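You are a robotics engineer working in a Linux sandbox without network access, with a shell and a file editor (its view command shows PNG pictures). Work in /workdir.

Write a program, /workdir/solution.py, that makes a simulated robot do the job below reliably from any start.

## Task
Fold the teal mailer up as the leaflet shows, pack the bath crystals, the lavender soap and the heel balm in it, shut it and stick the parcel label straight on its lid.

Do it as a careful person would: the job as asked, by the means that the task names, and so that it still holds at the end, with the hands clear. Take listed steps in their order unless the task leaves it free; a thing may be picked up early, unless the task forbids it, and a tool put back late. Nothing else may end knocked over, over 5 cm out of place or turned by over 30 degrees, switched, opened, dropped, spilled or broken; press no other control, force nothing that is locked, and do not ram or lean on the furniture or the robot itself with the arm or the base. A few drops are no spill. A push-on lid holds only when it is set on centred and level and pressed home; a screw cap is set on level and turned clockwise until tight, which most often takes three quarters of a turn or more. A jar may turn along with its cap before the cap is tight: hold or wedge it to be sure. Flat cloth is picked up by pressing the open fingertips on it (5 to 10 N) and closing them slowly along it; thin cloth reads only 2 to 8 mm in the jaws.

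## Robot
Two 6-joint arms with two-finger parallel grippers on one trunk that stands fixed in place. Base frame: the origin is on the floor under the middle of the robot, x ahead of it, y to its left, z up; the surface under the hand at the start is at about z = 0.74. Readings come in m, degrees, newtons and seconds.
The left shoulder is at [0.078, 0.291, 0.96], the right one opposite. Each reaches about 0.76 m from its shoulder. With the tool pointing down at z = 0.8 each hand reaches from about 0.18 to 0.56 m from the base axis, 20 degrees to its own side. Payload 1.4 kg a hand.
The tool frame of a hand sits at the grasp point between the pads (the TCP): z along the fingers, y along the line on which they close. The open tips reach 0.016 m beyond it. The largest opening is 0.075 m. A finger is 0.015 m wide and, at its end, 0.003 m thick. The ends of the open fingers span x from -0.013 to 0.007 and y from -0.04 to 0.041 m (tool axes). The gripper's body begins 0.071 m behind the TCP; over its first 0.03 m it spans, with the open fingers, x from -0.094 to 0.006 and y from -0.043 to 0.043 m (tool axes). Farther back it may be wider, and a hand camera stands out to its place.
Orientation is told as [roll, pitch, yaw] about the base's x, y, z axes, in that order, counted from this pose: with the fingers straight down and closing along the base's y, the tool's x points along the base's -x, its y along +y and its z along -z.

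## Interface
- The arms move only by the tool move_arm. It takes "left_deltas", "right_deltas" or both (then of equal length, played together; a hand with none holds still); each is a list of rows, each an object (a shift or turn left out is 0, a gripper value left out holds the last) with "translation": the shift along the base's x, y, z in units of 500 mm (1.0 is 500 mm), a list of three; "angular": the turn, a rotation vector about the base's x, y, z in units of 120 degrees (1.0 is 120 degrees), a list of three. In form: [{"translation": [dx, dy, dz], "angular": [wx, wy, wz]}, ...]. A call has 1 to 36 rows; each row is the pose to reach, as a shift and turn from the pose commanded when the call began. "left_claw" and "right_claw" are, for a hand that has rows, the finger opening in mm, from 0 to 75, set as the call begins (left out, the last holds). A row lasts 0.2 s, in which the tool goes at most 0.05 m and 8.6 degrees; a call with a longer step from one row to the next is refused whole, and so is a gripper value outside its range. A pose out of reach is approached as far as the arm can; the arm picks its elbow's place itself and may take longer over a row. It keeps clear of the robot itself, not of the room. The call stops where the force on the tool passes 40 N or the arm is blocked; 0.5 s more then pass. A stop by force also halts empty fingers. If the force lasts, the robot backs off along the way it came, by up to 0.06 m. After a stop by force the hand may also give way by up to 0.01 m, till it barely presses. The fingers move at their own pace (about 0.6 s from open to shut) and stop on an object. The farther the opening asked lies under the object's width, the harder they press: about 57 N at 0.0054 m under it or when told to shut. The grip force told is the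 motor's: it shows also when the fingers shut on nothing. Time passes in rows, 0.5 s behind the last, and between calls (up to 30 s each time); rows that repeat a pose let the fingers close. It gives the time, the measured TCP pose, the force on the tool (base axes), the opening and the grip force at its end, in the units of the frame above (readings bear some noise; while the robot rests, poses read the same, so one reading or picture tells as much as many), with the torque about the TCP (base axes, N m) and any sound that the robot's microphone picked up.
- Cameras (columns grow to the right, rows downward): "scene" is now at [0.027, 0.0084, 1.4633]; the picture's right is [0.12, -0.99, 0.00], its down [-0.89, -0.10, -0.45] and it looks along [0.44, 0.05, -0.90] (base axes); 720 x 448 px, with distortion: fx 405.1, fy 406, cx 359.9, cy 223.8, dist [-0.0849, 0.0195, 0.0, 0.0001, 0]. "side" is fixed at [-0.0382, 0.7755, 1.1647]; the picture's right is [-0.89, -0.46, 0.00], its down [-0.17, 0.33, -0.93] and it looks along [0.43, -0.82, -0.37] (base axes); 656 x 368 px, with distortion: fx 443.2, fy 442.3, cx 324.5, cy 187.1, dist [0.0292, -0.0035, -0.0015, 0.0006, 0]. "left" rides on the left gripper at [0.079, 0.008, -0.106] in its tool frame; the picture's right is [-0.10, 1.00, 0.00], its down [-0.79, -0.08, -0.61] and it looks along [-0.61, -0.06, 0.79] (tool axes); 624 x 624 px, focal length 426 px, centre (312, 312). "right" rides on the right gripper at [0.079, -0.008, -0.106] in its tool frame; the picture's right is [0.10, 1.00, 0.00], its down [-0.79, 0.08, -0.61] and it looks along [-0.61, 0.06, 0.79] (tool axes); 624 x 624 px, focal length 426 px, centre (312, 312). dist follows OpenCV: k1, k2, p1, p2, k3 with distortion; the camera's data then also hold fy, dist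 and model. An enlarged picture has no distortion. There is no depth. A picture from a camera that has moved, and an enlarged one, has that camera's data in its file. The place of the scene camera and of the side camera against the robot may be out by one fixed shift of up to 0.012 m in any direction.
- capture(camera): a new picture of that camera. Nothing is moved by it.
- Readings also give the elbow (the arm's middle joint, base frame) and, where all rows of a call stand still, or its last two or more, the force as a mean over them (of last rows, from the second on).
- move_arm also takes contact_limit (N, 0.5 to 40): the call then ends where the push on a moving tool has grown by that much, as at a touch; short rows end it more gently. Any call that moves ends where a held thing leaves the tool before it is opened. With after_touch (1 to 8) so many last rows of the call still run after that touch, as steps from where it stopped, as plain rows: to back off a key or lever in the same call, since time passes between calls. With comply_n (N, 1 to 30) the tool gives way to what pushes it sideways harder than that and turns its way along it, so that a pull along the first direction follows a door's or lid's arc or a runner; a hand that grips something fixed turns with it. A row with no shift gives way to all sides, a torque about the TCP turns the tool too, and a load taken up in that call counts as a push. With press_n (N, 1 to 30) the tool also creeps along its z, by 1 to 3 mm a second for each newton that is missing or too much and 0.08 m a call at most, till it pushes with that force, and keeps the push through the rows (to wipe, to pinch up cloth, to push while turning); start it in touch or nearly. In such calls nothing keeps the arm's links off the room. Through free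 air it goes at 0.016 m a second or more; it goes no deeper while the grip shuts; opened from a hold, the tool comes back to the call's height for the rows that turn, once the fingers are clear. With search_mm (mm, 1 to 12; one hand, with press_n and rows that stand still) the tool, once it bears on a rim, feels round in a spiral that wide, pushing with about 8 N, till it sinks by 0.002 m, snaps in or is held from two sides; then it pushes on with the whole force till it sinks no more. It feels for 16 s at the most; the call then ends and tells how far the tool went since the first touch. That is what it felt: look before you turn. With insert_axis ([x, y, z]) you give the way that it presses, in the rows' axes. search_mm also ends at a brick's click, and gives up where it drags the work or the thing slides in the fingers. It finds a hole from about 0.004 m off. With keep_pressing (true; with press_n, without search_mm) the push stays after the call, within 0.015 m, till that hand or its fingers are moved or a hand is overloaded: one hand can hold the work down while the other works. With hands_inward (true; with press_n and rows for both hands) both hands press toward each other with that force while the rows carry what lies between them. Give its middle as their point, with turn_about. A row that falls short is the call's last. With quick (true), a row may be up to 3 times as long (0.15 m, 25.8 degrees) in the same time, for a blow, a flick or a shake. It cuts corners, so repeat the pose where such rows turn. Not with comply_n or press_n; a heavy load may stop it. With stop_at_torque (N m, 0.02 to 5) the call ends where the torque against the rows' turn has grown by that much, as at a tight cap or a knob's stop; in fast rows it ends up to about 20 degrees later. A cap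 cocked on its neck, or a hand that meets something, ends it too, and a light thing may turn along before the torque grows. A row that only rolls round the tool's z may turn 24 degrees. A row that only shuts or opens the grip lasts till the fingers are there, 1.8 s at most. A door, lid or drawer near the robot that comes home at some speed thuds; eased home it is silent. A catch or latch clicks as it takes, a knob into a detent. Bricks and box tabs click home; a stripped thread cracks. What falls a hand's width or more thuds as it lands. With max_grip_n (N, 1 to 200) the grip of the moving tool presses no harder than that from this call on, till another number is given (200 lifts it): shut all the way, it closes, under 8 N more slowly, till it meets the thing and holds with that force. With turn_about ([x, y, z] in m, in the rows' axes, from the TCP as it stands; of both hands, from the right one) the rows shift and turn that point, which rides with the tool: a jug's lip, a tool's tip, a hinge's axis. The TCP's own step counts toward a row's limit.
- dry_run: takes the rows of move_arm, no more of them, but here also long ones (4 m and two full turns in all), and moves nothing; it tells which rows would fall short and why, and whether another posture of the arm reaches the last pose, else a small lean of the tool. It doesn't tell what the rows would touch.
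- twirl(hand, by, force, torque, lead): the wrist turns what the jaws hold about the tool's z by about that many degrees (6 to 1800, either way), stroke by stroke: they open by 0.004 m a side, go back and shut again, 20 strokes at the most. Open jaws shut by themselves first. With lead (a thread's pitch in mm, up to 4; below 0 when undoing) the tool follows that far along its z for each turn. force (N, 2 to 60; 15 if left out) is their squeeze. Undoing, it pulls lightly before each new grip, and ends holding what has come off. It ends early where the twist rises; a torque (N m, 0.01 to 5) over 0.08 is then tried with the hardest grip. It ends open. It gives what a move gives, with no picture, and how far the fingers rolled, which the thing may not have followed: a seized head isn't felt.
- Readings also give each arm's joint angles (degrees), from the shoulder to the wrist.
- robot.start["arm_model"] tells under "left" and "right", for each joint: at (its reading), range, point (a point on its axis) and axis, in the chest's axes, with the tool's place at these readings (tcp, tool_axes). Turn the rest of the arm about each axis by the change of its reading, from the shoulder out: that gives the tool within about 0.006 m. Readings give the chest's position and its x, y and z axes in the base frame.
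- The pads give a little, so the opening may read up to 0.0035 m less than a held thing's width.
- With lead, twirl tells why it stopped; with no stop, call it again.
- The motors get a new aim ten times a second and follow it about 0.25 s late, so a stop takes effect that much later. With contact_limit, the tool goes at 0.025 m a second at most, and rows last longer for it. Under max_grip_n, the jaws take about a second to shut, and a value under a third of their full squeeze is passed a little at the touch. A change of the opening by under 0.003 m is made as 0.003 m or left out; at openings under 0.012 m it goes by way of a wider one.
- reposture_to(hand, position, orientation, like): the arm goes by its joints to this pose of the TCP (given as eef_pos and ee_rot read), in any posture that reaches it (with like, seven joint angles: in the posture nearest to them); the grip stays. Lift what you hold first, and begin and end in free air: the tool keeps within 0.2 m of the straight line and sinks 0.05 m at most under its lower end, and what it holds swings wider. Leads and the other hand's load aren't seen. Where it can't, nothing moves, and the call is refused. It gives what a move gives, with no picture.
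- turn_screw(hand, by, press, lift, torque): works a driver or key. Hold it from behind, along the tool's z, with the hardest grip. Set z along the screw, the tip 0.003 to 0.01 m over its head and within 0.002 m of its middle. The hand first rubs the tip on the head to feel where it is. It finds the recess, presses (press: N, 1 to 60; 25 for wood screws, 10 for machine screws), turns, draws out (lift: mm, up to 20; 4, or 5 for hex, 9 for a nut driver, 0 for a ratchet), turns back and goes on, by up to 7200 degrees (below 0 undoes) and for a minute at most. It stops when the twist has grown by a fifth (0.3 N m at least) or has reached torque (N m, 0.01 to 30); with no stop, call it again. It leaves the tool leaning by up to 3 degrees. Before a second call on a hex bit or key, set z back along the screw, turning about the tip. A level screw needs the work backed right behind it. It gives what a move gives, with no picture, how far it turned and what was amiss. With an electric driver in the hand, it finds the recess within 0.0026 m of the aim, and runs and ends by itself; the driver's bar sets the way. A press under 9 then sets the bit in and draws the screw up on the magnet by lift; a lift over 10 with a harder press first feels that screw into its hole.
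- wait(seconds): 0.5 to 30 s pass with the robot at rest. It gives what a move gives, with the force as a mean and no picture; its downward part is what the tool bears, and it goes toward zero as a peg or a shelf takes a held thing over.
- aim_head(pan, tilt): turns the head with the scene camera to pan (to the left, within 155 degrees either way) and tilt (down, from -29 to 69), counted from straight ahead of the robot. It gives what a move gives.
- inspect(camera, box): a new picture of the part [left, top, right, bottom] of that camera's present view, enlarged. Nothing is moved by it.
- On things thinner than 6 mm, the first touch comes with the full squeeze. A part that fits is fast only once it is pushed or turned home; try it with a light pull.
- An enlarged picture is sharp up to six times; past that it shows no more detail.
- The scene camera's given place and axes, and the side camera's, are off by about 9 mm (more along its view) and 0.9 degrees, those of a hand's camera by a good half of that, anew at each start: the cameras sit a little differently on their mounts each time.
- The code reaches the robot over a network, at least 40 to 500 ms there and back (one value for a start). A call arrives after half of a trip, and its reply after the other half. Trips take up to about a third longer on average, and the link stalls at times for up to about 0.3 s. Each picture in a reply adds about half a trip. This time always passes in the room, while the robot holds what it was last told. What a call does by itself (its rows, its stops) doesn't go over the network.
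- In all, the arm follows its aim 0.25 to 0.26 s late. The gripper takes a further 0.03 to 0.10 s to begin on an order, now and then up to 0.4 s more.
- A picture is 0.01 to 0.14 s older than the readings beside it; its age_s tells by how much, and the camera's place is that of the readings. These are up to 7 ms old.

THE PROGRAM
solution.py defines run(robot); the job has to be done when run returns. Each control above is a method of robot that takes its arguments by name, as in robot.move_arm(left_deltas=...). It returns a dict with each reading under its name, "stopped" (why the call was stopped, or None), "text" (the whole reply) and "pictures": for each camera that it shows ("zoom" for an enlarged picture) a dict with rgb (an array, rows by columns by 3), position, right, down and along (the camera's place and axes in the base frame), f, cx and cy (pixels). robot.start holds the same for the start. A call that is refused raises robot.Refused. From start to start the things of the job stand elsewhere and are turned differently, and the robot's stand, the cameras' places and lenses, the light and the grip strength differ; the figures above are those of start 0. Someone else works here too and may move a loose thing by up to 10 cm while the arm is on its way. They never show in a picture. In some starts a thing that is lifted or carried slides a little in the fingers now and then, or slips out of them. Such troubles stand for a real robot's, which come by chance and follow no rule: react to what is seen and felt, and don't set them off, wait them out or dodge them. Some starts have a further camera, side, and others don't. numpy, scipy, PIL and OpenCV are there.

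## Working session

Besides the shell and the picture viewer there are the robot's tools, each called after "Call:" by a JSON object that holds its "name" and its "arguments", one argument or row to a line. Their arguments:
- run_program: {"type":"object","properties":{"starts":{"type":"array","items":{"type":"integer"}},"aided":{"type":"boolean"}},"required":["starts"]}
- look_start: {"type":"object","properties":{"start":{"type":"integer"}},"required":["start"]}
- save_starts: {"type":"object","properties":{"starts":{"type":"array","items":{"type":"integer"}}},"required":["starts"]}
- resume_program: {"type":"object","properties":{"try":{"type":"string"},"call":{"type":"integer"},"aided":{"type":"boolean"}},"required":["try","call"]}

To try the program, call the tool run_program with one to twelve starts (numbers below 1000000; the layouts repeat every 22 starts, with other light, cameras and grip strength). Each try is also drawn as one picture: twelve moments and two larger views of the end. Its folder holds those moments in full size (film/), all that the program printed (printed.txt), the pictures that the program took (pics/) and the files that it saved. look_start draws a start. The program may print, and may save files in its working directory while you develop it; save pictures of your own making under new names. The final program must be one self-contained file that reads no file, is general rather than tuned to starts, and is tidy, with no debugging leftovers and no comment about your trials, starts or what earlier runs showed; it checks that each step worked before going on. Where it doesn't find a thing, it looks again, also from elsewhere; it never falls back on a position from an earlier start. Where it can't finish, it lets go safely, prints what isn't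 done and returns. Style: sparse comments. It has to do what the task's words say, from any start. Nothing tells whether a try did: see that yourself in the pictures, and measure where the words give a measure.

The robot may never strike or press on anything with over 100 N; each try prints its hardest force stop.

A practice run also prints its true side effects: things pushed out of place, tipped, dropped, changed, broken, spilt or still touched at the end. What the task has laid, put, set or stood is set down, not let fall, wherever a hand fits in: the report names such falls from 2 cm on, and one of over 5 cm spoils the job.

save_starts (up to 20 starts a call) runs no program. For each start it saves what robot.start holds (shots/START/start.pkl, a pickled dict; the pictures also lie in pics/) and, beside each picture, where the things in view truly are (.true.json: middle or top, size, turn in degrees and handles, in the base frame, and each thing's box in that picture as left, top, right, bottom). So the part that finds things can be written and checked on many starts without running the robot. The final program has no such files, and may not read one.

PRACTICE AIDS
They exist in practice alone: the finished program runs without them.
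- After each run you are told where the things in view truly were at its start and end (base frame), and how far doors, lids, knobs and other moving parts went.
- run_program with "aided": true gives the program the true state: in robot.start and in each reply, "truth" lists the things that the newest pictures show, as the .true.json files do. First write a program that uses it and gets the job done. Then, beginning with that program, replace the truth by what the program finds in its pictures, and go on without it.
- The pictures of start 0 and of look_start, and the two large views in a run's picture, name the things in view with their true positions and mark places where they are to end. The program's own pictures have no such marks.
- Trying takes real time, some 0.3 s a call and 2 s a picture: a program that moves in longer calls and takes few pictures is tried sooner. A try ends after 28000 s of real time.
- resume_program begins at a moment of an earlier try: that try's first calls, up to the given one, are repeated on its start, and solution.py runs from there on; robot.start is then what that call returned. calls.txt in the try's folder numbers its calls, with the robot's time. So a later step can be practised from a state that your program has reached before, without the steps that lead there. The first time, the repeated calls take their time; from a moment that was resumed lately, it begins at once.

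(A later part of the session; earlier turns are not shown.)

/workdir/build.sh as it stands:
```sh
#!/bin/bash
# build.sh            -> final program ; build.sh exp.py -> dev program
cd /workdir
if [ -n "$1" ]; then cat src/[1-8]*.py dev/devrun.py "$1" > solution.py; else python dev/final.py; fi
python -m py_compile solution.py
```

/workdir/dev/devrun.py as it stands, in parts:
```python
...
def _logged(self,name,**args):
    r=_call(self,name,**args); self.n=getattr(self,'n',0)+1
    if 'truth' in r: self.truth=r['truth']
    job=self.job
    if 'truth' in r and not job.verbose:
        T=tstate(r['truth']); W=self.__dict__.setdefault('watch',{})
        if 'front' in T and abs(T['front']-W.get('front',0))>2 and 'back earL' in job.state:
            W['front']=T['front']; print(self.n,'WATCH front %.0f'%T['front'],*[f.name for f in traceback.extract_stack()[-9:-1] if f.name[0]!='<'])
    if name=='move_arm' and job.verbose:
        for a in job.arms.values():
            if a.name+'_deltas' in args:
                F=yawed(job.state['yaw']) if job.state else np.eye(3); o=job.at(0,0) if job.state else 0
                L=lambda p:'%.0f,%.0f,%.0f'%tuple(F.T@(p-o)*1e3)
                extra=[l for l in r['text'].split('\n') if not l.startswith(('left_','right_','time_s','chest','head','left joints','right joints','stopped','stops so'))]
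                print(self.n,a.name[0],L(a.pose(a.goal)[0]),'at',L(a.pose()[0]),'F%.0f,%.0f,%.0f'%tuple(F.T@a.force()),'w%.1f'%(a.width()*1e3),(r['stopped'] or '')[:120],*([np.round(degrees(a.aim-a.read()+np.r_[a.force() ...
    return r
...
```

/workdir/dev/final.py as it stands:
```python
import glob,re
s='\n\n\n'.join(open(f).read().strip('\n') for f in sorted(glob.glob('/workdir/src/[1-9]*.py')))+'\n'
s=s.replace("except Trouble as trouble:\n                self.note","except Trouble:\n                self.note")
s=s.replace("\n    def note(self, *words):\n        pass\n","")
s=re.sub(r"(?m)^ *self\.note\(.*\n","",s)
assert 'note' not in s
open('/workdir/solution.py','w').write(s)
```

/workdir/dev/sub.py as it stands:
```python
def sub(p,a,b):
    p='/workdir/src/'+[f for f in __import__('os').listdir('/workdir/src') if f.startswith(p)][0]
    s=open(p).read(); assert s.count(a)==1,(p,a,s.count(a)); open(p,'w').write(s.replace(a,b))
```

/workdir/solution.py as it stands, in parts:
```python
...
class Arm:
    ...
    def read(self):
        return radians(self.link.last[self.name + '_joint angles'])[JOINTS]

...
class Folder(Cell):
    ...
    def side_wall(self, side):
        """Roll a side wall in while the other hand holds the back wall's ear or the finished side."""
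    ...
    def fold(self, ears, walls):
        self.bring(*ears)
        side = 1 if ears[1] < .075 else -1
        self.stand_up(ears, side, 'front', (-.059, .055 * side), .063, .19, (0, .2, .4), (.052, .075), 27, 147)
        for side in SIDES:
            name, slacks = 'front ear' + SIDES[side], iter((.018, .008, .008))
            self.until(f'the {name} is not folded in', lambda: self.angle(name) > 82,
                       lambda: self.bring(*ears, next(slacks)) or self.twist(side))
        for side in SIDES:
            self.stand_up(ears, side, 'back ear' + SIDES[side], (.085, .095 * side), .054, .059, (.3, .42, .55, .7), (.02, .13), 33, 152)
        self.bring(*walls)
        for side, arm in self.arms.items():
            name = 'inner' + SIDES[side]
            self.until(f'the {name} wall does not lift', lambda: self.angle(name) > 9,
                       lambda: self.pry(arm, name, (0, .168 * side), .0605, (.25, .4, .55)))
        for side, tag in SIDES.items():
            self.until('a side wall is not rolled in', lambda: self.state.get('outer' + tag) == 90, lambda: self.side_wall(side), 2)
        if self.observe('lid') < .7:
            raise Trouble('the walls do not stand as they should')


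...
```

```bash
cd /workdir; sed -n 40,70p runs/109_start218/log.txt | cut -c1-220; echo; sed -n 108,140p runs/109_start218/log.txt | cut -c1-200; grep -n "CK wall" -A75 runs/108_start218/log.txt | sed -n 38,70p | cut -c1-200
```

```text
422 l 12,243,8 at 14,244,9 F-1,0,1 w0.0  (410,34,1.0) back=91 front=86 innerL=14
423 l 12,220,7 at 11,224,7 F-0,1,2 w0.0  (410,34,1.0) back=91 front=86 innerL=14
424 l 12,214,22 at 14,217,26 F1,1,-1 w0.0  (410,34,1.0) back=91 front=86 innerL=25 outerL=2 topL=6
425 l 12,207,44 at 14,206,48 F1,2,-1 w0.0  (410,34,1.0) back=91 front=86 innerL=30 outerL=9 topL=8
426 l 12,200,62 at 11,198,61 F1,2,-1 w19.8  (410,34,1.0) back=91 front=86 innerL=31 outerL=20 topL=10
427 l 12,188,74 at 11,187,73 F1,2,-1 w39.9  (410,34,2.0) back=91 front=86 innerL=31 outerL=34 topL=10
428 l 12,174,79 at 11,172,80 F1,1,0 w57.8  (409,34,2.0) back=91 front=86 innerL=31 outerL=47 topL=10
429 l 12,155,79 at 9,156,74 F-0,3,2 w71.8  (409,34,2.0) back=91 beL=89 front=86 innerL=28 outerL=61 topL=8
430 l 12,133,76 at 7,132,74 F-1,1,1 w71.8  (409,34,2.0) back=91 beL=89 front=86 feL=90 innerL=26 outerL=77 topL=7
431 l 12,113,68 at 9,112,69 F-1,1,2 w71.8  (409,34,2.0) back=91 beL=90 front=86 feL=90 innerL=26 outerL=90 topL=7
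432 l 12,93,62 at 14,95,63 F-2,3,2 w65.7  (409,34,2.0) back=91 beL=90 front=86 feL=90 innerL=39 outerL=90 topL=25
433 l 12,77,62 at 18,77,67 F-1,2,1 w56.6  (409,33,2.0) back=91 beL=90 front=86 feL=90 innerL=42 outerL=90 topL=35
434 l 12,72,55 at 18,71,60 F-3,3,4 w60.0  (409,33,2.0) back=91 beL=90 front=86 feL=90 innerL=56 outerL=90 topL=37
435 l 12,74,44 at 15,73,43 F-0,2,3 w51.3  (409,33,2.0) back=91 beL=90 front=86 feL=90 innerL=82 outerL=90 topL=38
436 l 12,78,33 at 11,76,30 F1,1,2 w42.6  (409,32,2.0) back=91 beL=91 front=86 feL=90 innerL=103 outerL=90 topL=36
437 l 12,83,26 at 10,80,26 F-1,1,2 w32.7  (409,31,2.0) back=91 beL=91 front=86 feL=90 innerL=116 outerL=90 topL=35
438 l 12,89,23 at 9,86,23 F-1,1,4 w20.5  (409,31,2.0) back=91 beL=90 front=86 feL=90 innerL=130 outerL=90 topL=35
439 l 12,94,25 at 12,95,24 F3,-2,-6 w8.4  (409,32,2.0) back=91 beL=90 front=86 feL=90 innerL=124 outerL=90 topL=56
440 l 12,94,19 at 13,95,23 F0,-2,1 w8.4  (410,32,2.0) back=91 beL=90 front=86 feL=90 innerL=122 outerL=90 topL=57
441 l 12,94,14 at 15,95,18 F-4,1,8 w9.1  (410,32,2.0) back=91 beL=90 front=86 feL=90 innerL=120 outerL=90 topL=60
442 l 12,94,14 at 15,95,18 F-5,1,13 w9.1  (410,32,2.0) back=91 beL=90 front=86 feL=90 innerL=119 outerL=90 topL=60
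443 l 12,94,14 at 15,95,17 F-6,2,15 w9.1  (410,32,2.0) back=91 beL=90 front=86 feL=90 innerL=119 outerL=90 topL=60
444 l 12,94,14 at 14,95,16 F-5,1,17 w9.1  (410,32,2.0) back=91 beL=90 front=86 feL=90 innerL=119 outerL=90 topL=61
445 l 12,94,14 at 15,95,17 F-7,1,21 w9.1  (410,32,2.0) back=91 beL=90 front=86 feL=90 innerL=118 outerL=90 topL=61
446 l 12,94,14 at 15,95,17 F-6,2,22 w9.1  (410,32,2.0) back=91 beL=90 front=86 feL=90 innerL=118 outerL=90 topL=62
447 l 12,94,14 at 15,96,16 F-8,2,26 w9.1  (410,32,2.0) back=91 beL=90 front=86 feL=90 innerL=116 outerL=90 topL=63
448 l 12,94,14 at 14,96,14 F-9,1,29 w9.1  (410,32,2.0) back=91 beL=90 front=86 feL=90 innerL=114 outerL=90 topL=66
449 l 12,94,14 at 14,96,14 F-9,1,29 w9.1  (410,32,2.0) back=91 beL=90 front=86 feL=90 innerL=113 outerL=90 topL=67
449 seat 0.009 28.600 0 
450 l 12,94,25 at 15,95,22 F2,-2,-4 w8.4  (410,32,2.0 tilt1) back=91 beL=90 front=86 feL=90 innerL=114 outerL=90 topL=66
451 l 12,94,19 at 15,95,20 F1,-2,0 w8.7  (410,33,2.0) back=91 beL=90 front=86 feL=90 innerL=114 outerL=90 topL=66

488 l 12,207,44 at 14,205,49 F0,1,-2 w0.0  (410,34,2.0) back=92 front=86 innerL=70 outerL=52 topL=41
489 l 12,200,62 at 12,199,64 F1,0,-2 w20.1  (410,34,2.0) back=92 front=86 innerL=70 outerL=52 topL=41
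490 l 12,188,74 at 7,186,72 F1,0,-1 w39.9  (410,34,2.0) back=92 front=86 innerL=70 outerL=52 topL=41
491 l 12,174,79 at 11,173,79 F1,0,-2 w58.1  (410,34,2.0) back=92 front=86 innerL=70 outerL=52 topL=41
492 l 12,155,79 at 8,155,73 F1,0,1 w71.8  (410,34,2.0) back=92 front=86 feL=89 innerL=70 outerL=52 topL=41
493 l 12,133,76 at 10,134,73 F-0,-0,1 w71.8  (410,34,2.0) back=92 beL=89 front=86 feL=89 innerL=70 outerL=52 topL=41
494 l 12,113,68 at 9,115,63 F-1,0,-0 w71.8  (410,34,2.0) back=92 beL=89 front=86 feL=89 innerL=70 outerL=52 topL=41
495 l 12,93,62 at 12,96,58 F-2,1,1 w66.1  (410,34,2.0) back=92 beL=89 front=86 feL=89 innerL=70 outerL=60 topL=41
496 l 12,77,62 at 9,82,55 F-1,3,-0 w57.4  (408,33,3.0) back=92 beL=89 front=86 feL=89 innerL=70 outerL=80 topL=41
497 l 12,72,55 at 7,76,49 F-2,2,1 w57.4  (407,32,4.0) back=92 beL=89 front=86 feL=89 innerL=73 outerL=82 topL=41
498 l 12,74,44 at 10,75,44 F-2,3,2 w53.6  (407,32,4.0) back=92 beL=89 front=86 feL=89 innerL=84 outerL=83 topL=39
499 l 12,78,33 at 13,78,36 F-2,4,2 w43.7  (408,31,4.0) back=92 beL=89 front=86 feL=89 innerL=95 outerL=85 topL=40
500 l 12,83,26 at 18,77,36 F-4,3,7 w44.1  (410,31,2.0) back=92 beL=89 front=86 feL=89 innerL=96 outerL=85 topL=40
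501 l 12,89,23 at 20,77,35 F-3,3,6 w44.5  (410,31,2.0) back=92 beL=89 front=86 feL=89 innerL=97 outerL=85 topL=40
502 l 12,95,25 at 21,92,34 F2,-2,-0 w8.7  (411,30,2.0) back=91 beL=90 front=86 feL=90 innerL=126 outerL=91 topL=52
503 l 12,95,19 at 21,94,33 F-2,-0,7 w8.4  (411,30,2.0) back=91 beL=90 front=86 feL=90 innerL=123 outerL=90 topL=57
504 l 12,95,14 at 23,94,31 F-9,2,18 w8.4  (411,30,2.0) back=91 beL=90 front=86 feL=90 innerL=120 outerL=90 topL=59
505 l 12,95,14 at 25,93,31 F-9,3,22 w8.4  (412,30,1.0) back=91 beL=90 front=86 feL=90 innerL=120 outerL=90 topL=59
506 l 12,95,14 at 25,94,31 F-10,3,22 w8.4  (412,30,1.0) back=91 beL=90 front=86 feL=90 innerL=120 outerL=90 topL=59
507 l 12,95,14 at 26,94,19 F-2,-0,12 w9.1  (413,30,1.0) back=91 beL=90 front=86 feL=90 innerL=118 outerL=90 topL=62
508 l 12,95,14 at 26,94,19 F-0,-1,15 w9.1  (413,30,1.0) back=91 beL=90 front=86 feL=90 innerL=117 outerL=90 topL=62
509 l 12,95,14 at 25,94,19 F-2,-0,16 w9.1  (413,30,1.0) back=91 beL=90 front=86 feL=90 innerL=116 outerL=90 topL=64
510 l 12,95,14 at 26,94,18 F-2,-0,19 w9.1  (413,30,1.0) back=91 beL=90 front=86 feL=90 innerL=115 outerL=90 topL=64
511 l 12,95,14 at 26,95,18 F-4,-0,23 w9.1  (413,30,1.0) back=91 beL=90 front=86 feL=90 innerL=114 outerL=90 topL=66
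512 l 12,95,14 at 26,95,18 F-3,1,25 w9.1  (413,30,1.0) back=91 beL=90 front=86 feL=90 innerL=113 outerL=90 topL=67
513 l 12,95,14 at 25,95,16 F-5,1,27 w9.1  (413,30,1.0) back=91 beL=90 front=86 feL=90 innerL=112 outerL=90 topL=68
514 l 12,95,14 at 24,96,15 F-4,1,27 w9.5  (413,30,1.0) back=91 beL=90 front=86 feL=90 innerL=111 outerL=90 topL=69
515 l 12,95,14 at 23,97,13 F-4,-0,28 w9.5  (413,30,1.0) back=91 beL=90 front=86 feL=90 innerL=111 outerL=90 topL=69
516 l 12,95,14 at 21,98,12 F-5,2,32 w9.5  (413,30,1.0) back=91 beL=90 front=86 feL=90 innerL=110 outerL=90 topL=70
517 l 12,95,14 at 21,98,12 F-6,1,32 w9.5  (413,30,1.0) back=91 beL=90 front=86 feL=90 innerL=110 outerL=90 topL=70
517 seat 0.009 31.900 0 
518 l 12,95,25 at 18,94,24 F2,-1,-4 w8.7  (409,31,4.0 tilt1) back=91 beL=90 front=86 feL=90 innerL=112 outerL=90 topL=68
519 l 12,95,19 at 17,93,22 F1,-1,0 w8.7  (408,31,4.0 tilt1) back=91 beL=90 front=86 feL=90 innerL=112 outerL=90 topL=68
95-403 l 12,200,62 at 12,199,62 F0,2,-2 w19.8  (382,27,0.0) back=90 beR=90 front=86 feR=90 innerL=31 innerR=14 outerL=21 topL=9
96-404 l 12,188,74 at 11,185,74 F-0,1,-2 w39.9  (382,27,1.0) back=90 beR=90 front=86 feR=90 innerL=33 outerL=34 topL=10
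97-405 l 12,174,79 at 11,173,79 F0,2,-0 w57.8  (382,27,1.0) back=90 beR=90 front=86 feR=90 innerL=34 outerL=46 topL=10
98-406 l 12,155,79 at 10,156,74 F-1,2,1 w71.8  (382,27,1.0) back=90 beL=90 beR=90 front=86 feR=90 innerL=31 outerL=61 topL=9
99-407 l 12,133,76 at 8,132,72 F-0,2,1 w71.8  (382,27,1.0) back=90 beL=90 beR=90 front=86 feL=90 feR=90 innerL=27 outerL=77 topL=7
100-408 l 12,113,68 at 9,110,69 F-1,2,2 w71.8  (382,27,1.0) back=90 beL=90 beR=90 front=86 feL=90 feR=90 innerL=28 outerL=90 topL=8
101-409 l 12,93,62 at 13,95,62 F-2,2,4 w65.7  (382,27,0.0) back=90 beL=90 beR=90 front=86 feL=90 feR=90 innerL=40 outerL=90 topL=26
102-410 l 12,77,62 at 19,78,67 F0,1,-0 w56.6  (382,27,0.0) back=90 beL=90 beR=90 front=86 feL=90 feR=90 innerL=40 outerL=90 topL=37
103-411 l 12,72,55 at 17,73,58 F-1,2,2 w60.0  (382,27,0.0) back=90 beL=90 beR=90 front=86 feL=90 feR=90 innerL=43 outerL=90 topL=50
104-412 l 12,74,44 at 14,73,43 F0,2,2 w54.0  (382,26,1.0) back=90 beL=91 beR=90 front=86 feL=90 feR=90 innerL=44 outerL=90 topL=71
105-413 l 12,78,33 at 10,77,31 F1,1,2 w44.1  (382,26,1.0) back=90 beL=91 beR=91 front=86 feL=90 feR=90 innerL=44 outerL=90 topL=90
106-414 l 12,83,26 at 10,82,26 F2,0,1 w31.9  (382,25,1.0) back=91 beL=91 beR=91 front=86 feL=90 feR=90 innerL=52 outerL=90 topL=98
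107-415 l 12,89,23 at 10,86,25 F-3,1,7 w23.9  (381,25,1.0) back=91 beL=91 beR=91 front=86 feL=90 feR=90 innerL=62 outerL=90 topL=98
108-416 l 12,95,25 at 15,94,26 F-0,-2,0 w8.7  (383,24,0.0) back=91 beL=90 beR=90 front=86 feL=90 feR=90 innerL=110 outerL=90 topL=70
109-417 l 12,95,19 at 15,94,25 F-5,1,10 w8.7  (383,24,0.0) back=91 beL=90 beR=90 front=86 feL=90 feR=90 innerL=110 outerL=90 topL=70
110-418 l 12,95,14 at 18,94,18 F-4,1,10 w9.5  (384,24,0.0) back=91 beL=90 beR=90 front=88 feL=90 feR=90 innerL=100 outerL=90 topL=80 heard: click, click
111-419 l 12,95,14 at 19,94,16 F-3,-0,9 w9.1  (384,24,0.0) back=91 beL=90 beR=90 front=88 feL=90 feR=90 innerL=100 outerL=90 topL=80
112-420 l 12,95,14 at 19,95,15 F-5,1,15 w9.1  (384,24,0.0) back=91 beL=90 beR=90 front=88 feL=90 feR=90 innerL=100 outerL=90 topL=80
113-421 l 12,95,14 at 19,94,15 F-3,0,17 w9.1  (384,24,0.0) back=91 beL=90 beR=90 front=88 feL=90 feR=90 innerL=100 outerL=90 topL=80
114-422 l 12,95,14 at 19,94,15 F-4,0,18 w9.1  (384,24,0.0) back=91 beL=90 beR=90 front=88 feL=90 feR=90 innerL=100 outerL=90 topL=80
115-423 l 12,95,14 at 19,95,15 F-3,0,19 w9.1  (384,24,0.0) back=91 beL=90 beR=90 front=88 feL=90 feR=90 innerL=100 outerL=90 topL=81
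116-424 l 12,95,14 at 19,95,14 F-5,1,24 w9.5  (384,24,0.0) back=91 beL=90 beR=90 front=88 feL=90 feR=90 innerL=93 outerL=90 topL=87
117-425 l 12,95,14 at 20,95,14 F-5,-0,26 w9.1  (384,24,0.0) back=91 beL=90 beR=90 front=88 feL=90 feR=90 innerL=90 outerL=90 topL=90
118-426 l 12,95,14 at 19,96,12 F-7,1,27 w9.1  (384,24,0.0) back=91 beL=90 beR=90 front=88 feL=90 feR=90 innerL=90 outerL=90 topL=90
119-427 l 12,95,14 at 18,96,11 F-7,1,28 w9.1  (384,24,0.0) back=91 beL=90 beR=90 front=88 feL=90 feR=90 innerL=90 outerL=90 topL=90
120-428 l 12,95,14 at 17,97,10 F-9,1,29 w9.1  (384,24,0.0) back=91 beL=90 beR=90 front=88 feL=90 feR=90 innerL=90 outerL=90 topL=90
121-429 l 12,95,14 at 17,97,10 F-8,1,30 w9.1  (384,24,0.0) back=91 beL=90 beR=90 front=88 feL=90 feR=90 innerL=90 outerL=90 topL=90
122-429 seat 0.009 29.500 2 
123-430 l 12,95,14 at 19,94,15 F-2,1,10 w9.1  (384,24,0.0) back=91 beL=90 beR=90 front=88 feL=90 feR=90 innerL=90 outerL=90 topL=90
124-431 l 12,95,14 at 19,93,14 F-1,1,9 w14.4  (384,24,0.0) back=91 beL=91 beR=90 front=88 feL=91 feR=90 innerL=89 outerL=90 topL=90
125-432 l 12,95,14 at 19,93,14 F-3,1,10 w14.4  (384,24,0.0) back=91 beL=91 beR=90 front=88 feL=91 feR=90 innerL=89 outerL=90 topL=90
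126-433 l 12,95,14 at 19,94,14 F-3,-0,11 w14.4  (384,24,0.0) back=91 beL=91 beR=90 front=88 feL=91 feR=90 innerL=89 outerL=90 topL=90
127-434 l 12,95,14 at 19,93,14 F-2,-0,13 w14.4  (384,24,0.0) back=91 beL=91 beR=90 front=88 feL=91 feR=90 innerL=89 outerL=90 topL=90
```

```bash
cd /workdir; for d in runs/098_start* runs/108_start*; do echo "$d: $(grep -E 'WATCH|seat|angle front [0-9]|CK wall' $d/log.txt | sed -E 's/WATCH front //; s/ (stand_up|until|fold|work|push|follow|call|line|hover|timed|wrapper|run|step|inner)//g' | cut -c1-48 | tr '\n' ';' | cut -c1-520)"; done
```

```text
runs/098_start22: 141 angle front 1.632 true None @(392,30,-1);158 angle front 16.666 true None @(394,29,-2);189 angle front 86.000 true 86.56018723248481 @(;244 86 pry swing free play play;CK wall 379 | est (391,33,-1.9) beL=94 beR=96 fr;430 seat 0.018 8.300 0 ;432 seat 0.017 8.500 0 ;446 seat 0.009 32.900 0 ;486 seat 0.009 28.800 2 ;CK wall500 500 | est (397,30,-3.6) beR=96R=12 | ;531 seat 0.019 6.500 0 ;533 seat 0.017 6.400 0 ;546 seat 0.010 1.900 2 ;571 89 observe clear rise free play play;
runs/098_start25: 108 angle front 1.009 true None @(418,21,-3);119 angle front 12.324 true None @(419,21,-3);151 angle front 86.000 true 87.13401601740114 @(;206 86 pry swing free play play;CK wall 342 | est (411,20,-1.2) beL=94 beR=94 fr;406 seat 0.009 31.300 2 ;CK wall419 419 | est (412,19,-0.7) beR=94R=12 | ;462 seat 0.009 30.600 2 ;476 89 observe clear rise free play play;
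runs/098_start27: 131 angle front 0.959 true None @(416,25,-2);142 angle front 13.735 true None @(418,25,-3);174 angle front 86.000 true 85.98601278194369 @(;229 86 pry swing free play play;CK wall 379 | est (401,47,-0.7) beL=98 beR=96 fr;445 seat 0.009 31.100 2 ;CK wall458 458 | est (400,43,-0.4) beR=96R=11 | ;489 seat 0.019 7.900 0 ;503 seat 0.009 33.000 2 ;516 89 observe clear rise free play play;
runs/098_start31: 126 angle front 16.625 true 18.194872338766785 @;157 angle front 86.000 true 86.7 @(393,30,-1) 0.;212 86 pry swing free play play;CK wall 348 | est (382,23,-0.3) beL=96 beR=96 fr;399 seat 0.019 6.700 0 ;417 seat 0.009 34.400 2 ;CK wall442 442 | est (384,24,-0.6) beR=96R=12 | ;473 seat 0.018 7.600 0 ;475 seat 0.017 8.400 0 ;477 seat 0.015 8.300 0 ;515 seat 0.010 28.000 2 ;530 89 observe clear rise free play play;
runs/098_start32: 124 angle front 0.515 true None @(421,23,-1);135 angle front 12.069 true None @(423,23,-1);167 angle front 86.000 true 86.56018723248481 @(;238 86 pry swing free play play;CK wall 389 | est (413,21,0.0) beL=96 beR=96 fro;443 seat 0.019 7.700 0 ;458 seat 0.009 32.600 2 ;CK wall470 470 | est (413,22,-0.1) beR=96R=11 | ;501 seat 0.018 6.700 0 ;516 seat 0.009 35.300 2 ;529 89 observe clear rise free play play;
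runs/098_start33: 110 angle front 14.503 true None @(391,16,-2);143 angle front 88.000 true 87.13401601740114 @(;198 88 pry swing free play play;CK wall 349 | est (380,22,-0.4) beL=94 beR=96L=1;401 seat 0.019 7.200 0 ;403 seat 0.015 7.100 0 ;419 seat 0.009 35.900 2 ;CK wall431 431 | est (383,21,0.3) beR=96R=13 | t;462 seat 0.018 7.200 0 ;477 seat 0.009 32.700 2 ;
runs/098_start36: 111 angle front 0.737 true 0.0 @(387,55,-1);122 angle front 11.310 true 11.2 @(389,54,-1);156 angle front 84.000 true 84.1 @(394,57,-3) 0.;213 84 pry swing free play play;CK wall 352 | est (383,50,-0.5) beL=96 beR=96 fr;421 seat 0.009 30.800 2 ;CK wall433 433 | est (384,49,-0.9) beR=96R=12 | ;464 seat 0.018 7.700 0 ;466 seat 0.017 7.400 0 ;481 seat 0.009 36.000 2 ;506 89 observe clear rise free play play;
runs/098_start38: 133 angle front 0.154 true None @(420,21,-3);147 angle front 17.066 true None @(424,20,-3);178 angle front 86.000 true 87.13401601740114 @(;249 86 pry swing free play play;CK wall 399 | est (413,20,-0.8) beL=98 beR=94 fr;460 seat 0.009 29.400 2 ;CK wall474 474 | est (414,20,-0.2) beR=94R=13 | ;505 seat 0.019 6.600 0 ;507 seat 0.017 6.200 0 ;523 seat 0.009 34.400 2 ;536 89 observe clear rise free play play;
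runs/098_start39: 166 angle front 0.333 true None @(396,38,-0);180 angle front 11.693 true None @(397,37,-0);212 angle front 84.000 true 84.83639290915362 @(;267 84 pry swing free play play;CK wall 403 | est (390,36,-0.7) beL=94 beR=96 fr;467 seat 0.009 29.700 2 ;CK wall482 482 | est (393,35,-1.3) beR=96R=12 | ;514 seat 0.018 6.000 0 ;516 seat 0.016 7.000 0 ;529 seat 0.009 32.500 2 ;553 89 observe clear rise free play play;
runs/098_start40: 149 angle front 11.137 true 12.8 @(384,111,1);181 angle front 82.000 true 83.2 @(390,108,4) 0.;253 82 pry swing free play play;CK wall 389 | est (372,112,0.3) beL=96 beR=100 f;453 seat 0.009 29.400 2 ;CK wall468 468 | est (372,112,0.7) beR=100R=11 |;499 seat 0.017 5.600 0 ;513 seat 0.009 31.600 2 ;526 89 observe clear rise free play play;
runs/098_start41: 162 angle front 17.114 true None @(380,24,1);194 angle front 86.000 true 85.41143426421417 @(;249 86 pry swing free play play;CK wall 386 | est (372,21,-0.3) beL=94 beR=100 f;451 seat 0.009 30.800 2 ;CK wall464 464 | est (372,21,-0.3) beR=100R=13 |;506 seat 0.009 31.400 2 ;519 89 observe clear rise free play play;
runs/098_start42: 105 angle front 1.076 true None @(414,32,-3);119 angle front 18.459 true None @(416,31,-4);150 angle front 88.000 true 87.70755722404411 @(;219 88 pry swing free play play;CK wall 355 | est (412,35,-1.5) beL=98 beR=96L=1;406 seat 0.019 4.500 0 ;418 seat 0.009 29.700 0 ;431 seat 0.009 32.100 0 ;469 seat 0.009 27.700 2 ;CK wall483 483 | est (420,33,-2.9) beR=96R=13 | ;515 seat 0.018 6.000 0 ;517 seat 0.017 4.700 0 ;534 seat 0.009 37.900 2 ;
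runs/108_start207: 173 angle front 17.896 true 18.194872338766785 @;204 angle front 88.000 true 88.4 @(404,27,-2) 0.;259 88 pry swing free play play;CK wall 410 | est (392,24,-0.6) beL=98 beR=96L=1;461 seat 0.020 6.900 0 ;463 seat 0.018 7.100 0 ;479 seat 0.009 34.300 2 ;CK wall503 503 | est (394,23,-1.0) beR=96R=12 | ;534 seat 0.018 6.600 0 ;549 seat 0.009 34.100 2 ;
runs/108_start218: 119 angle front 12.916 true None @(389,22,-4);153 angle front 86.000 true 85.98601278194369 @(;228 86 pry swing free play play;CK wall 365 | est (382,21,-1.1) beL=98 beR=96 fr;429 seat 0.009 29.500 2 ;CK wall454 454 | est (384,22,-0.5) beR=96R=12 | ;497 seat 0.009 28.200 2 ;522 89 observe clear rise free play play;
```

```bash
cd /workdir; python - <<'E'
exec(open('/workdir/dev/sub.py').read())
sub('60', "lambda: self.side_wall(side), 2)", "lambda: self.side_wall(side), 3)")
E
./build.sh && cp solution.py dev/final_110.py && diff dev/final_105.py solution.py; wc -l solution.py; grep -n "note\|truth\|pickle\|open(" solution.py | head
```

```text
916d915
<         count = 0
926c925
<             if count == 0:
---
>             if shots[-1][0] is not arm:
931d929
<                 count += 1
934d931
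<         return count
944,946c941,947
<             if all(self.survey(arm, shots) >= 4 for arm in self.arms.values()):
<                 misfit, before = self.adjust(shots, 8), self.at(.1, 0)
<                 if self.observe() > .7 and norm(self.at(.1, 0) - before) < .008 and misfit < 2:
---
>             for arm in self.arms.values():
>                 self.survey(arm, shots)
>             while all(sum(shot[0] is arm for shot in shots) >= 4 for arm in self.arms.values()):
>                 misfits, before = self.adjust(shots, 8)[1:], self.at(.1, 0)
>                 if misfits.max() > 1.8:
>                     del shots[misfits.argmax() + 1]
>                 elif self.observe() > .7 and norm(self.at(.1, 0) - before) < .008:
947a949,950
>                 else:
>                     break
950a954
>         """Fit the blank's place and all errors to the pictures; tells how badly each picture agrees."""
971c975
<         return np.sqrt(np.mean(fit.fun ** 2))
---
>         return norm(fit.fun[-6 * len(shots):].reshape(-1, 6), axis=1) / np.sqrt(6)
1263c1267
<             self.until('a side wall is not rolled in', lambda: self.state.get('outer' + tag) == 90, lambda: self.side_wall(side), 2)
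---
>             self.until('a side wall is not rolled in', lambda: self.state.get('outer' + tag) == 90, lambda: self.side_wall(side), 3)
1608c1612
<             return [(tip + UP * .02, R)] + [(tip + shift * k, R, -UP * 4, np.eye(3)) for k in (0, .25, .5, .75, 1, 1)]
---
>             return [(tip + UP * .02, R)] + [(tip + shift * k, R) for k in (0, .25, .5, .75, 1, 1)]
1610,1612c1614,1617
<         stops = arm.choose(course, (20, 30, 40, 50))
<         self.hover(arm, *stops[0], .025)
<         arm.follow(stops[1:], 3, LEVEL)
---
>         stops = arm.choose(course, (20, 30, 40, 50))[1:]
>         self.land(arm, *stops[0], .025)
>         lower = UP * min((arm.pose()[0] - stops[0][0])[2], 0)
>         arm.follow([(p + lower, R, -UP * 4, np.eye(3)) for p, R in stops], 3, LEVEL)
1787 solution.py
```

Call:
{"name": "run_program", "arguments": {
  "starts": [224,225,226,227,228,229,230,231,232,233,234,235],
  "aided": false
}}

```text
start 224: the program ran to its end; ended at 1961 s after 967 calls; force stops 0; side effects: none; picture: runs/110_start224/film.png
truly, at the start (base frame, m): teal mailer middle [0.464, 0.092, 0.741], turned -56.0 degrees; bath crystals middle [0.656, 0.384, 0.748], turned 33.0 degrees; teal mailer inside top [0.468, 0.095, 0.743], turned -56.0 degrees; lavender soap middle [0.532, 0.431, 0.748], turned -21.0 degrees; heel balm middle [0.447, -0.185, 0.748], turned -79.0 degrees; parcel label middle [0.682, -0.272, 0.815], turned -62.0 degrees; teal mailer left inner wall middle [0.352, 0.257, 0.741], turned to 0.0 degrees (shut 90.0, open 0.0); teal mailer left wall top middle [0.371, 0.228, 0.741], turned to 0.0 degrees (shut 90.0, open 0.0); teal mailer left outer wall middle [0.391, 0.2, 0.741], turned to -0.0 degrees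 (shut 90.0, open 0.0); teal mailer left back ear middle [0.469, 0.243, 0.741], turned to 0.0 degrees (shut 90.0, open 0.0)
truly, at the end (base frame, m): teal mailer middle [0.399, -0.002, 0.741], turned -91.0 degrees; bath crystals middle [0.408, 0.03, 0.751], turned -3.0 degrees; teal mailer inside top [0.403, -0.002, 0.743], turned -91.0 degrees; lavender soap middle [0.404, -0.036, 0.751], turned -2.0 degrees; heel balm middle [0.409, 0.028, 0.767], turned 180.0 degrees; parcel label middle [0.406, -0.016, 0.805], turned -91.0 degrees; teal mailer right wall top middle [0.397, -0.097, 0.805], turned to 89.6 degrees (shut 90.0, open 0.0); teal mailer right front ear middle [0.364, -0.096, 0.772], turned to 89.5 degrees (shut 90.0, open 0.0); teal mailer right outer wall middle [0.397, -0.1, 0.773], turned to 89.6 degrees (shut 90.0, open 0.0); teal mailer left wall top middle [0.401, 0.093, 0.805], turned to 88.4 degrees (shut 90.0, open 0.0); teal mailer right inner wall middle [0.397, -0.093, 0.774], turned to 89.8 degrees (shut 90.0, open 0.0); teal mailer left front ear middle [0.368, 0.094, 0.772], turned to 89.5 degrees (shut 90.0, open 0.0); teal mailer right lid wing middle [0.398, -0.089, 0.779], turned to 89.1 degrees (shut 90.0, open 0.0); teal mailer left outer wall middle [0.402, 0.097, 0.773], turned to 89.6 degrees (shut 90.0, open 0.0); teal mailer right back ear middle [0.429, -0.098, 0.771], turned to 89.5 degrees (shut 90.0, open 0.0); teal mailer left inner wall middle [0.401, 0.09, 0.774], turned to 90.9 degrees (shut 90.0, open 0.0)
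truly, parts that move: teal mailer left inner wall turns from 90 (shut) to 0 (open) degrees: 0 at the start, 0 to 109.7 on the way, 90.9 at the end; teal mailer left wall top turns from 90 (shut) to 0 (open) degrees: 0 at the start, -0.4 to 98.6 on the way, 88.4 at the end; teal mailer left outer wall turns from 90 (shut) to 0 (open) degrees: -0 at the start, -0.1 to 90.4 on the way, 89.6 at the end; teal mailer left back ear turns from 90 (shut) to 0 (open) degrees: 0 at the start, 0 to 154.8 on the way, 89.5 at the end; teal mailer left front ear turns from 90 (shut) to 0 (open) degrees: -0 at the start, -17 to 152 on the way, 89.5 at the end; teal mailer left lid wing turns from 90 (shut) to 0 (open) degrees: 0 at the start, 0 to 152.1 on the way, 89.1 at the end; teal mailer back wall turns from 90 (shut) to 0 (open) degrees: -0 at the start, -0.1 to 91.2 on the way, 91 at the end; teal mailer front wall turns from 90 (shut) to 0 (open) degrees: 0 at the start, 0 to 142.4 on the way, 89.4 at the end

start 225: the program ran to its end; ended at 1846 s after 878 calls; force stops 0; side effects: none; picture: runs/110_start225/film.png
truly, at the start (base frame, m): teal mailer middle [0.426, 0.035, 0.741], turned -93.0 degrees; bath crystals middle [0.585, 0.248, 0.748], turned -57.0 degrees; teal mailer inside top [0.43, 0.035, 0.743], turned -93.0 degrees; lavender soap middle [0.321, 0.247, 0.748], turned 111.0 degrees; heel balm middle [0.381, -0.253, 0.748], turned -150.0 degrees; parcel label middle [0.454, -0.388, 0.815], turned -111.0 degrees; teal mailer right front ear middle [0.331, -0.082, 0.741], turned to -0.0 degrees (shut 90.0, open 0.0); teal mailer right wall top middle [0.417, -0.13, 0.741], turned to 0.0 degrees (shut 90.0, open 0.0);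 teal mailer right inner wall middle [0.416, -0.164, 0.741], turned to 0.0 degrees (shut 90.0, open 0.0); teal mailer right outer wall middle [0.419, -0.095, 0.741], turned to -0.0 degrees (shut 90.0, open 0.0); teal mailer left front ear middle [0.343, 0.16, 0.741], turned to -0.0 degrees (shut 90.0, open 0.0); teal mailer front wall middle [0.336, 0.039, 0.741], turned to 0.0 degrees (shut 90.0, open 0.0); teal mailer right back ear middle [0.509, -0.091, 0.741], turned to 0.0 degrees (shut 90.0, open 0.0); teal mailer left outer wall middle [0.432, 0.165, 0.741], turned to -0.0 degrees (shut 90.0, open 0.0); teal mailer left wall top middle [0.434, 0.2, 0.741], turned to 0.0 degrees (shut 90.0, open 0.0); teal mailer left inner wall middle [0.435, 0.234, 0.741], turned to 0.0 degrees (shut 90.0, open 0.0)
truly, at the end (base frame, m): teal mailer middle [0.388, 0.0, 0.741], turned -88.0 degrees; bath crystals middle [0.389, 0.036, 0.751], turned 2.0 degrees; teal mailer inside top [0.392, 0.001, 0.743], turned -88.0 degrees; lavender soap middle [0.389, -0.031, 0.751], turned -179.0 degrees; heel balm middle [0.395, 0.031, 0.767], turned -177.0 degrees; parcel label middle [0.388, -0.016, 0.804], turned -87.0 degrees; label feeder middle [0.485, -0.4, 0.777], turned -111.0 degrees; teal mailer right wall top middle [0.392, -0.095, 0.805], turned to 89.6 degrees (shut 90.0, open 0.0); teal mailer left wall top middle [0.384, 0.096, 0.805], turned to 87.7 degrees (shut 90.0, open 0.0); teal mailer right front ear middle [0.359, -0.096, 0.772], turned to 89.5 degrees (shut 90.0, open 0.0); teal mailer right outer wall middle [0.392, -0.098, 0.773], turned to 89.6 degrees (shut 90.0, open 0.0); teal mailer left front ear middle [0.351, 0.094, 0.772], turned to 89.5 degrees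 (shut 90.0, open 0.0); teal mailer left outer wall middle [0.384, 0.099, 0.773], turned to 89.6 degrees (shut 90.0, open 0.0); teal mailer right inner wall middle [0.392, -0.091, 0.774], turned to 89.7 degrees (shut 90.0, open 0.0); teal mailer right lid wing middle [0.392, -0.086, 0.779], turned to 90.4 degrees (shut 90.0, open 0.0); teal mailer left inner wall middle [0.384, 0.092, 0.774], turned to 91.7 degrees (shut 90.0, open 0.0)
truly, parts that move: teal mailer right front ear turns from 90 (shut) to 0 (open) degrees: -0 at the start, -16.5 to 151.9 on the way, 89.5 at the end; teal mailer right wall top turns from 90 (shut) to 0 (open) degrees: 0 at the start, 0 to 99.4 on the way, 89.6 at the end; teal mailer right inner wall turns from 90 (shut) to 0 (open) degrees: 0 at the start, 0 to 108.5 on the way, 89.7 at the end; teal mailer right outer wall turns from 90 (shut) to 0 (open) degrees: -0 at the start, -0.1 to 90.4 on the way, 89.6 at the end; teal mailer left front ear turns from 90 (shut) to 0 (open) degrees: -0 at the start, -16.5 to 151.5 on the way, 89.5 at the end; teal mailer front wall turns from 90 (shut) to 0 (open) degrees: 0 at the start, 0 to 142.3 on the way, 89.4 at the end; teal mailer right back ear turns from 90 (shut) to 0 (open) degrees: 0 at the start, 0 to 156.1 on the way, 89.5 at the end; teal mailer left outer wall turns from 90 (shut) to 0 (open) degrees: -0 at the start, -0.1 to 90.4 on the way, 89.6 at the end

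start 226: the program ran to its end; ended at 1756 s after 874 calls; force stops 0; side effects: none; picture: runs/110_start226/film.png
truly, at the start (base frame, m): teal mailer middle [0.402, 0.114, 0.741], turned -119.0 degrees; bath crystals middle [0.573, 0.451, 0.748], turned -167.0 degrees; teal mailer inside top [0.406, 0.112, 0.743], turned -119.0 degrees; lavender soap middle [0.671, 0.297, 0.748], turned 116.0 degrees; heel balm middle [0.565, -0.141, 0.748], turned -167.0 degrees; parcel label middle [0.571, -0.278, 0.815], turned -122.0 degrees; teal mailer left front ear middle [0.382, 0.263, 0.741], turned to -0.0 degrees (shut 90.0, open 0.0); label feeder middle [0.599, -0.295, 0.777], turned -122.0 degrees; teal mailer left inner wall middle [0.498, 0.289, 0.741], turned to 0.0 degrees (shut 90.0, open 0.0); teal mailer left wall top middle [0.481, 0.259, 0.741], turned to 0.0 degrees (shut 90.0, open 0.0); teal mailer front wall middle [0.323, 0.158, 0.741], turned to 0.0 degrees (shut 90.0, open 0.0); teal mailer right inner wall middle [0.306, -0.06, 0.741], turned to 0.0 degrees (shut 90.0, open 0.0); teal mailer left outer wall middle [0.465, 0.228, 0.741], turned to -0.0 degrees (shut 90.0, open 0.0); teal mailer right wall top middle [0.323, -0.03, 0.741], turned to 0.0 degrees (shut 90.0, open 0.0)
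truly, at the end (base frame, m): teal mailer middle [0.392, -0.004, 0.741], turned -90.0 degrees; bath crystals middle [0.394, 0.033, 0.751], turned 179.0 degrees; teal mailer inside top [0.396, -0.004, 0.743], turned -90.0 degrees; lavender soap middle [0.395, -0.037, 0.751], turned 178.0 degrees; heel balm middle [0.395, 0.028, 0.767], turned 180.0 degrees; parcel label middle [0.398, -0.018, 0.805], turned -90.0 degrees; teal mailer right wall top middle [0.392, -0.099, 0.805], turned to 89.5 degrees (shut 90.0, open 0.0); teal mailer left wall top middle [0.392, 0.091, 0.805], turned to 88.1 degrees (shut 90.0, open 0.0); teal mailer right front ear middle [0.359, -0.099, 0.772], turned to 89.5 degrees (shut 90.0, open 0.0); teal mailer left front ear middle [0.359, 0.091, 0.772], turned to 89.5 degrees (shut 90.0, open 0.0); teal mailer right outer wall middle [0.392, -0.103, 0.773], turned to 89.6 degrees (shut 90.0, open 0.0); teal mailer left outer wall middle [0.392, 0.094, 0.773], turned to 89.6 degrees (shut 90.0, open 0.0); teal mailer right inner wall middle [0.392, -0.095, 0.774], turned to 89.8 degrees (shut 90.0, open 0.0); label feeder middle [0.599, -0.295, 0.777], turned -122.0 degrees; teal mailer left inner wall middle [0.392, 0.087, 0.774], turned to 91.3 degrees (shut 90.0, open 0.0); teal mailer right lid wing middle [0.393, -0.089, 0.779], turned to 94.6 degrees (shut 90.0, open 0.0)
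truly, parts that move: teal mailer left front ear turns from 90 (shut) to 0 (open) degrees: -0 at the start, -27 to 152.1 on the way, 89.5 at the end; teal mailer left inner wall turns from 90 (shut) to 0 (open) degrees: 0 at the start, 0 to 109.4 on the way, 91.3 at the end; teal mailer left wall top turns from 90 (shut) to 0 (open) degrees: 0 at the start, 0 to 99.1 on the way, 88.1 at the end; teal mailer front wall turns from 90 (shut) to 0 (open) degrees: 0 at the start, 0 to 146 on the way, 89.4 at the end; teal mailer right inner wall turns from 90 (shut) to 0 (open) degrees: 0 at the start, 0 to 108 on the way, 89.8 at the end; teal mailer left outer wall turns from 90 (shut) to 0 (open) degrees: -0 at the start, -0.1 to 90.4 on the way, 89.6 at the end; teal mailer right wall top turns from 90 (shut) to 0 (open) degrees: 0 at the start, 0 to 99.2 on the way, 89.5 at the end; teal mailer left back ear turns from 90 (shut) to 0 (open) degrees: 0 at the start, 0 to 162.6 on the way, 89.5 at the end

start 227: the program ran to its end; ended at 1681 s after 833 calls; force stops 0; side effects: none; picture: runs/110_start227/film.png
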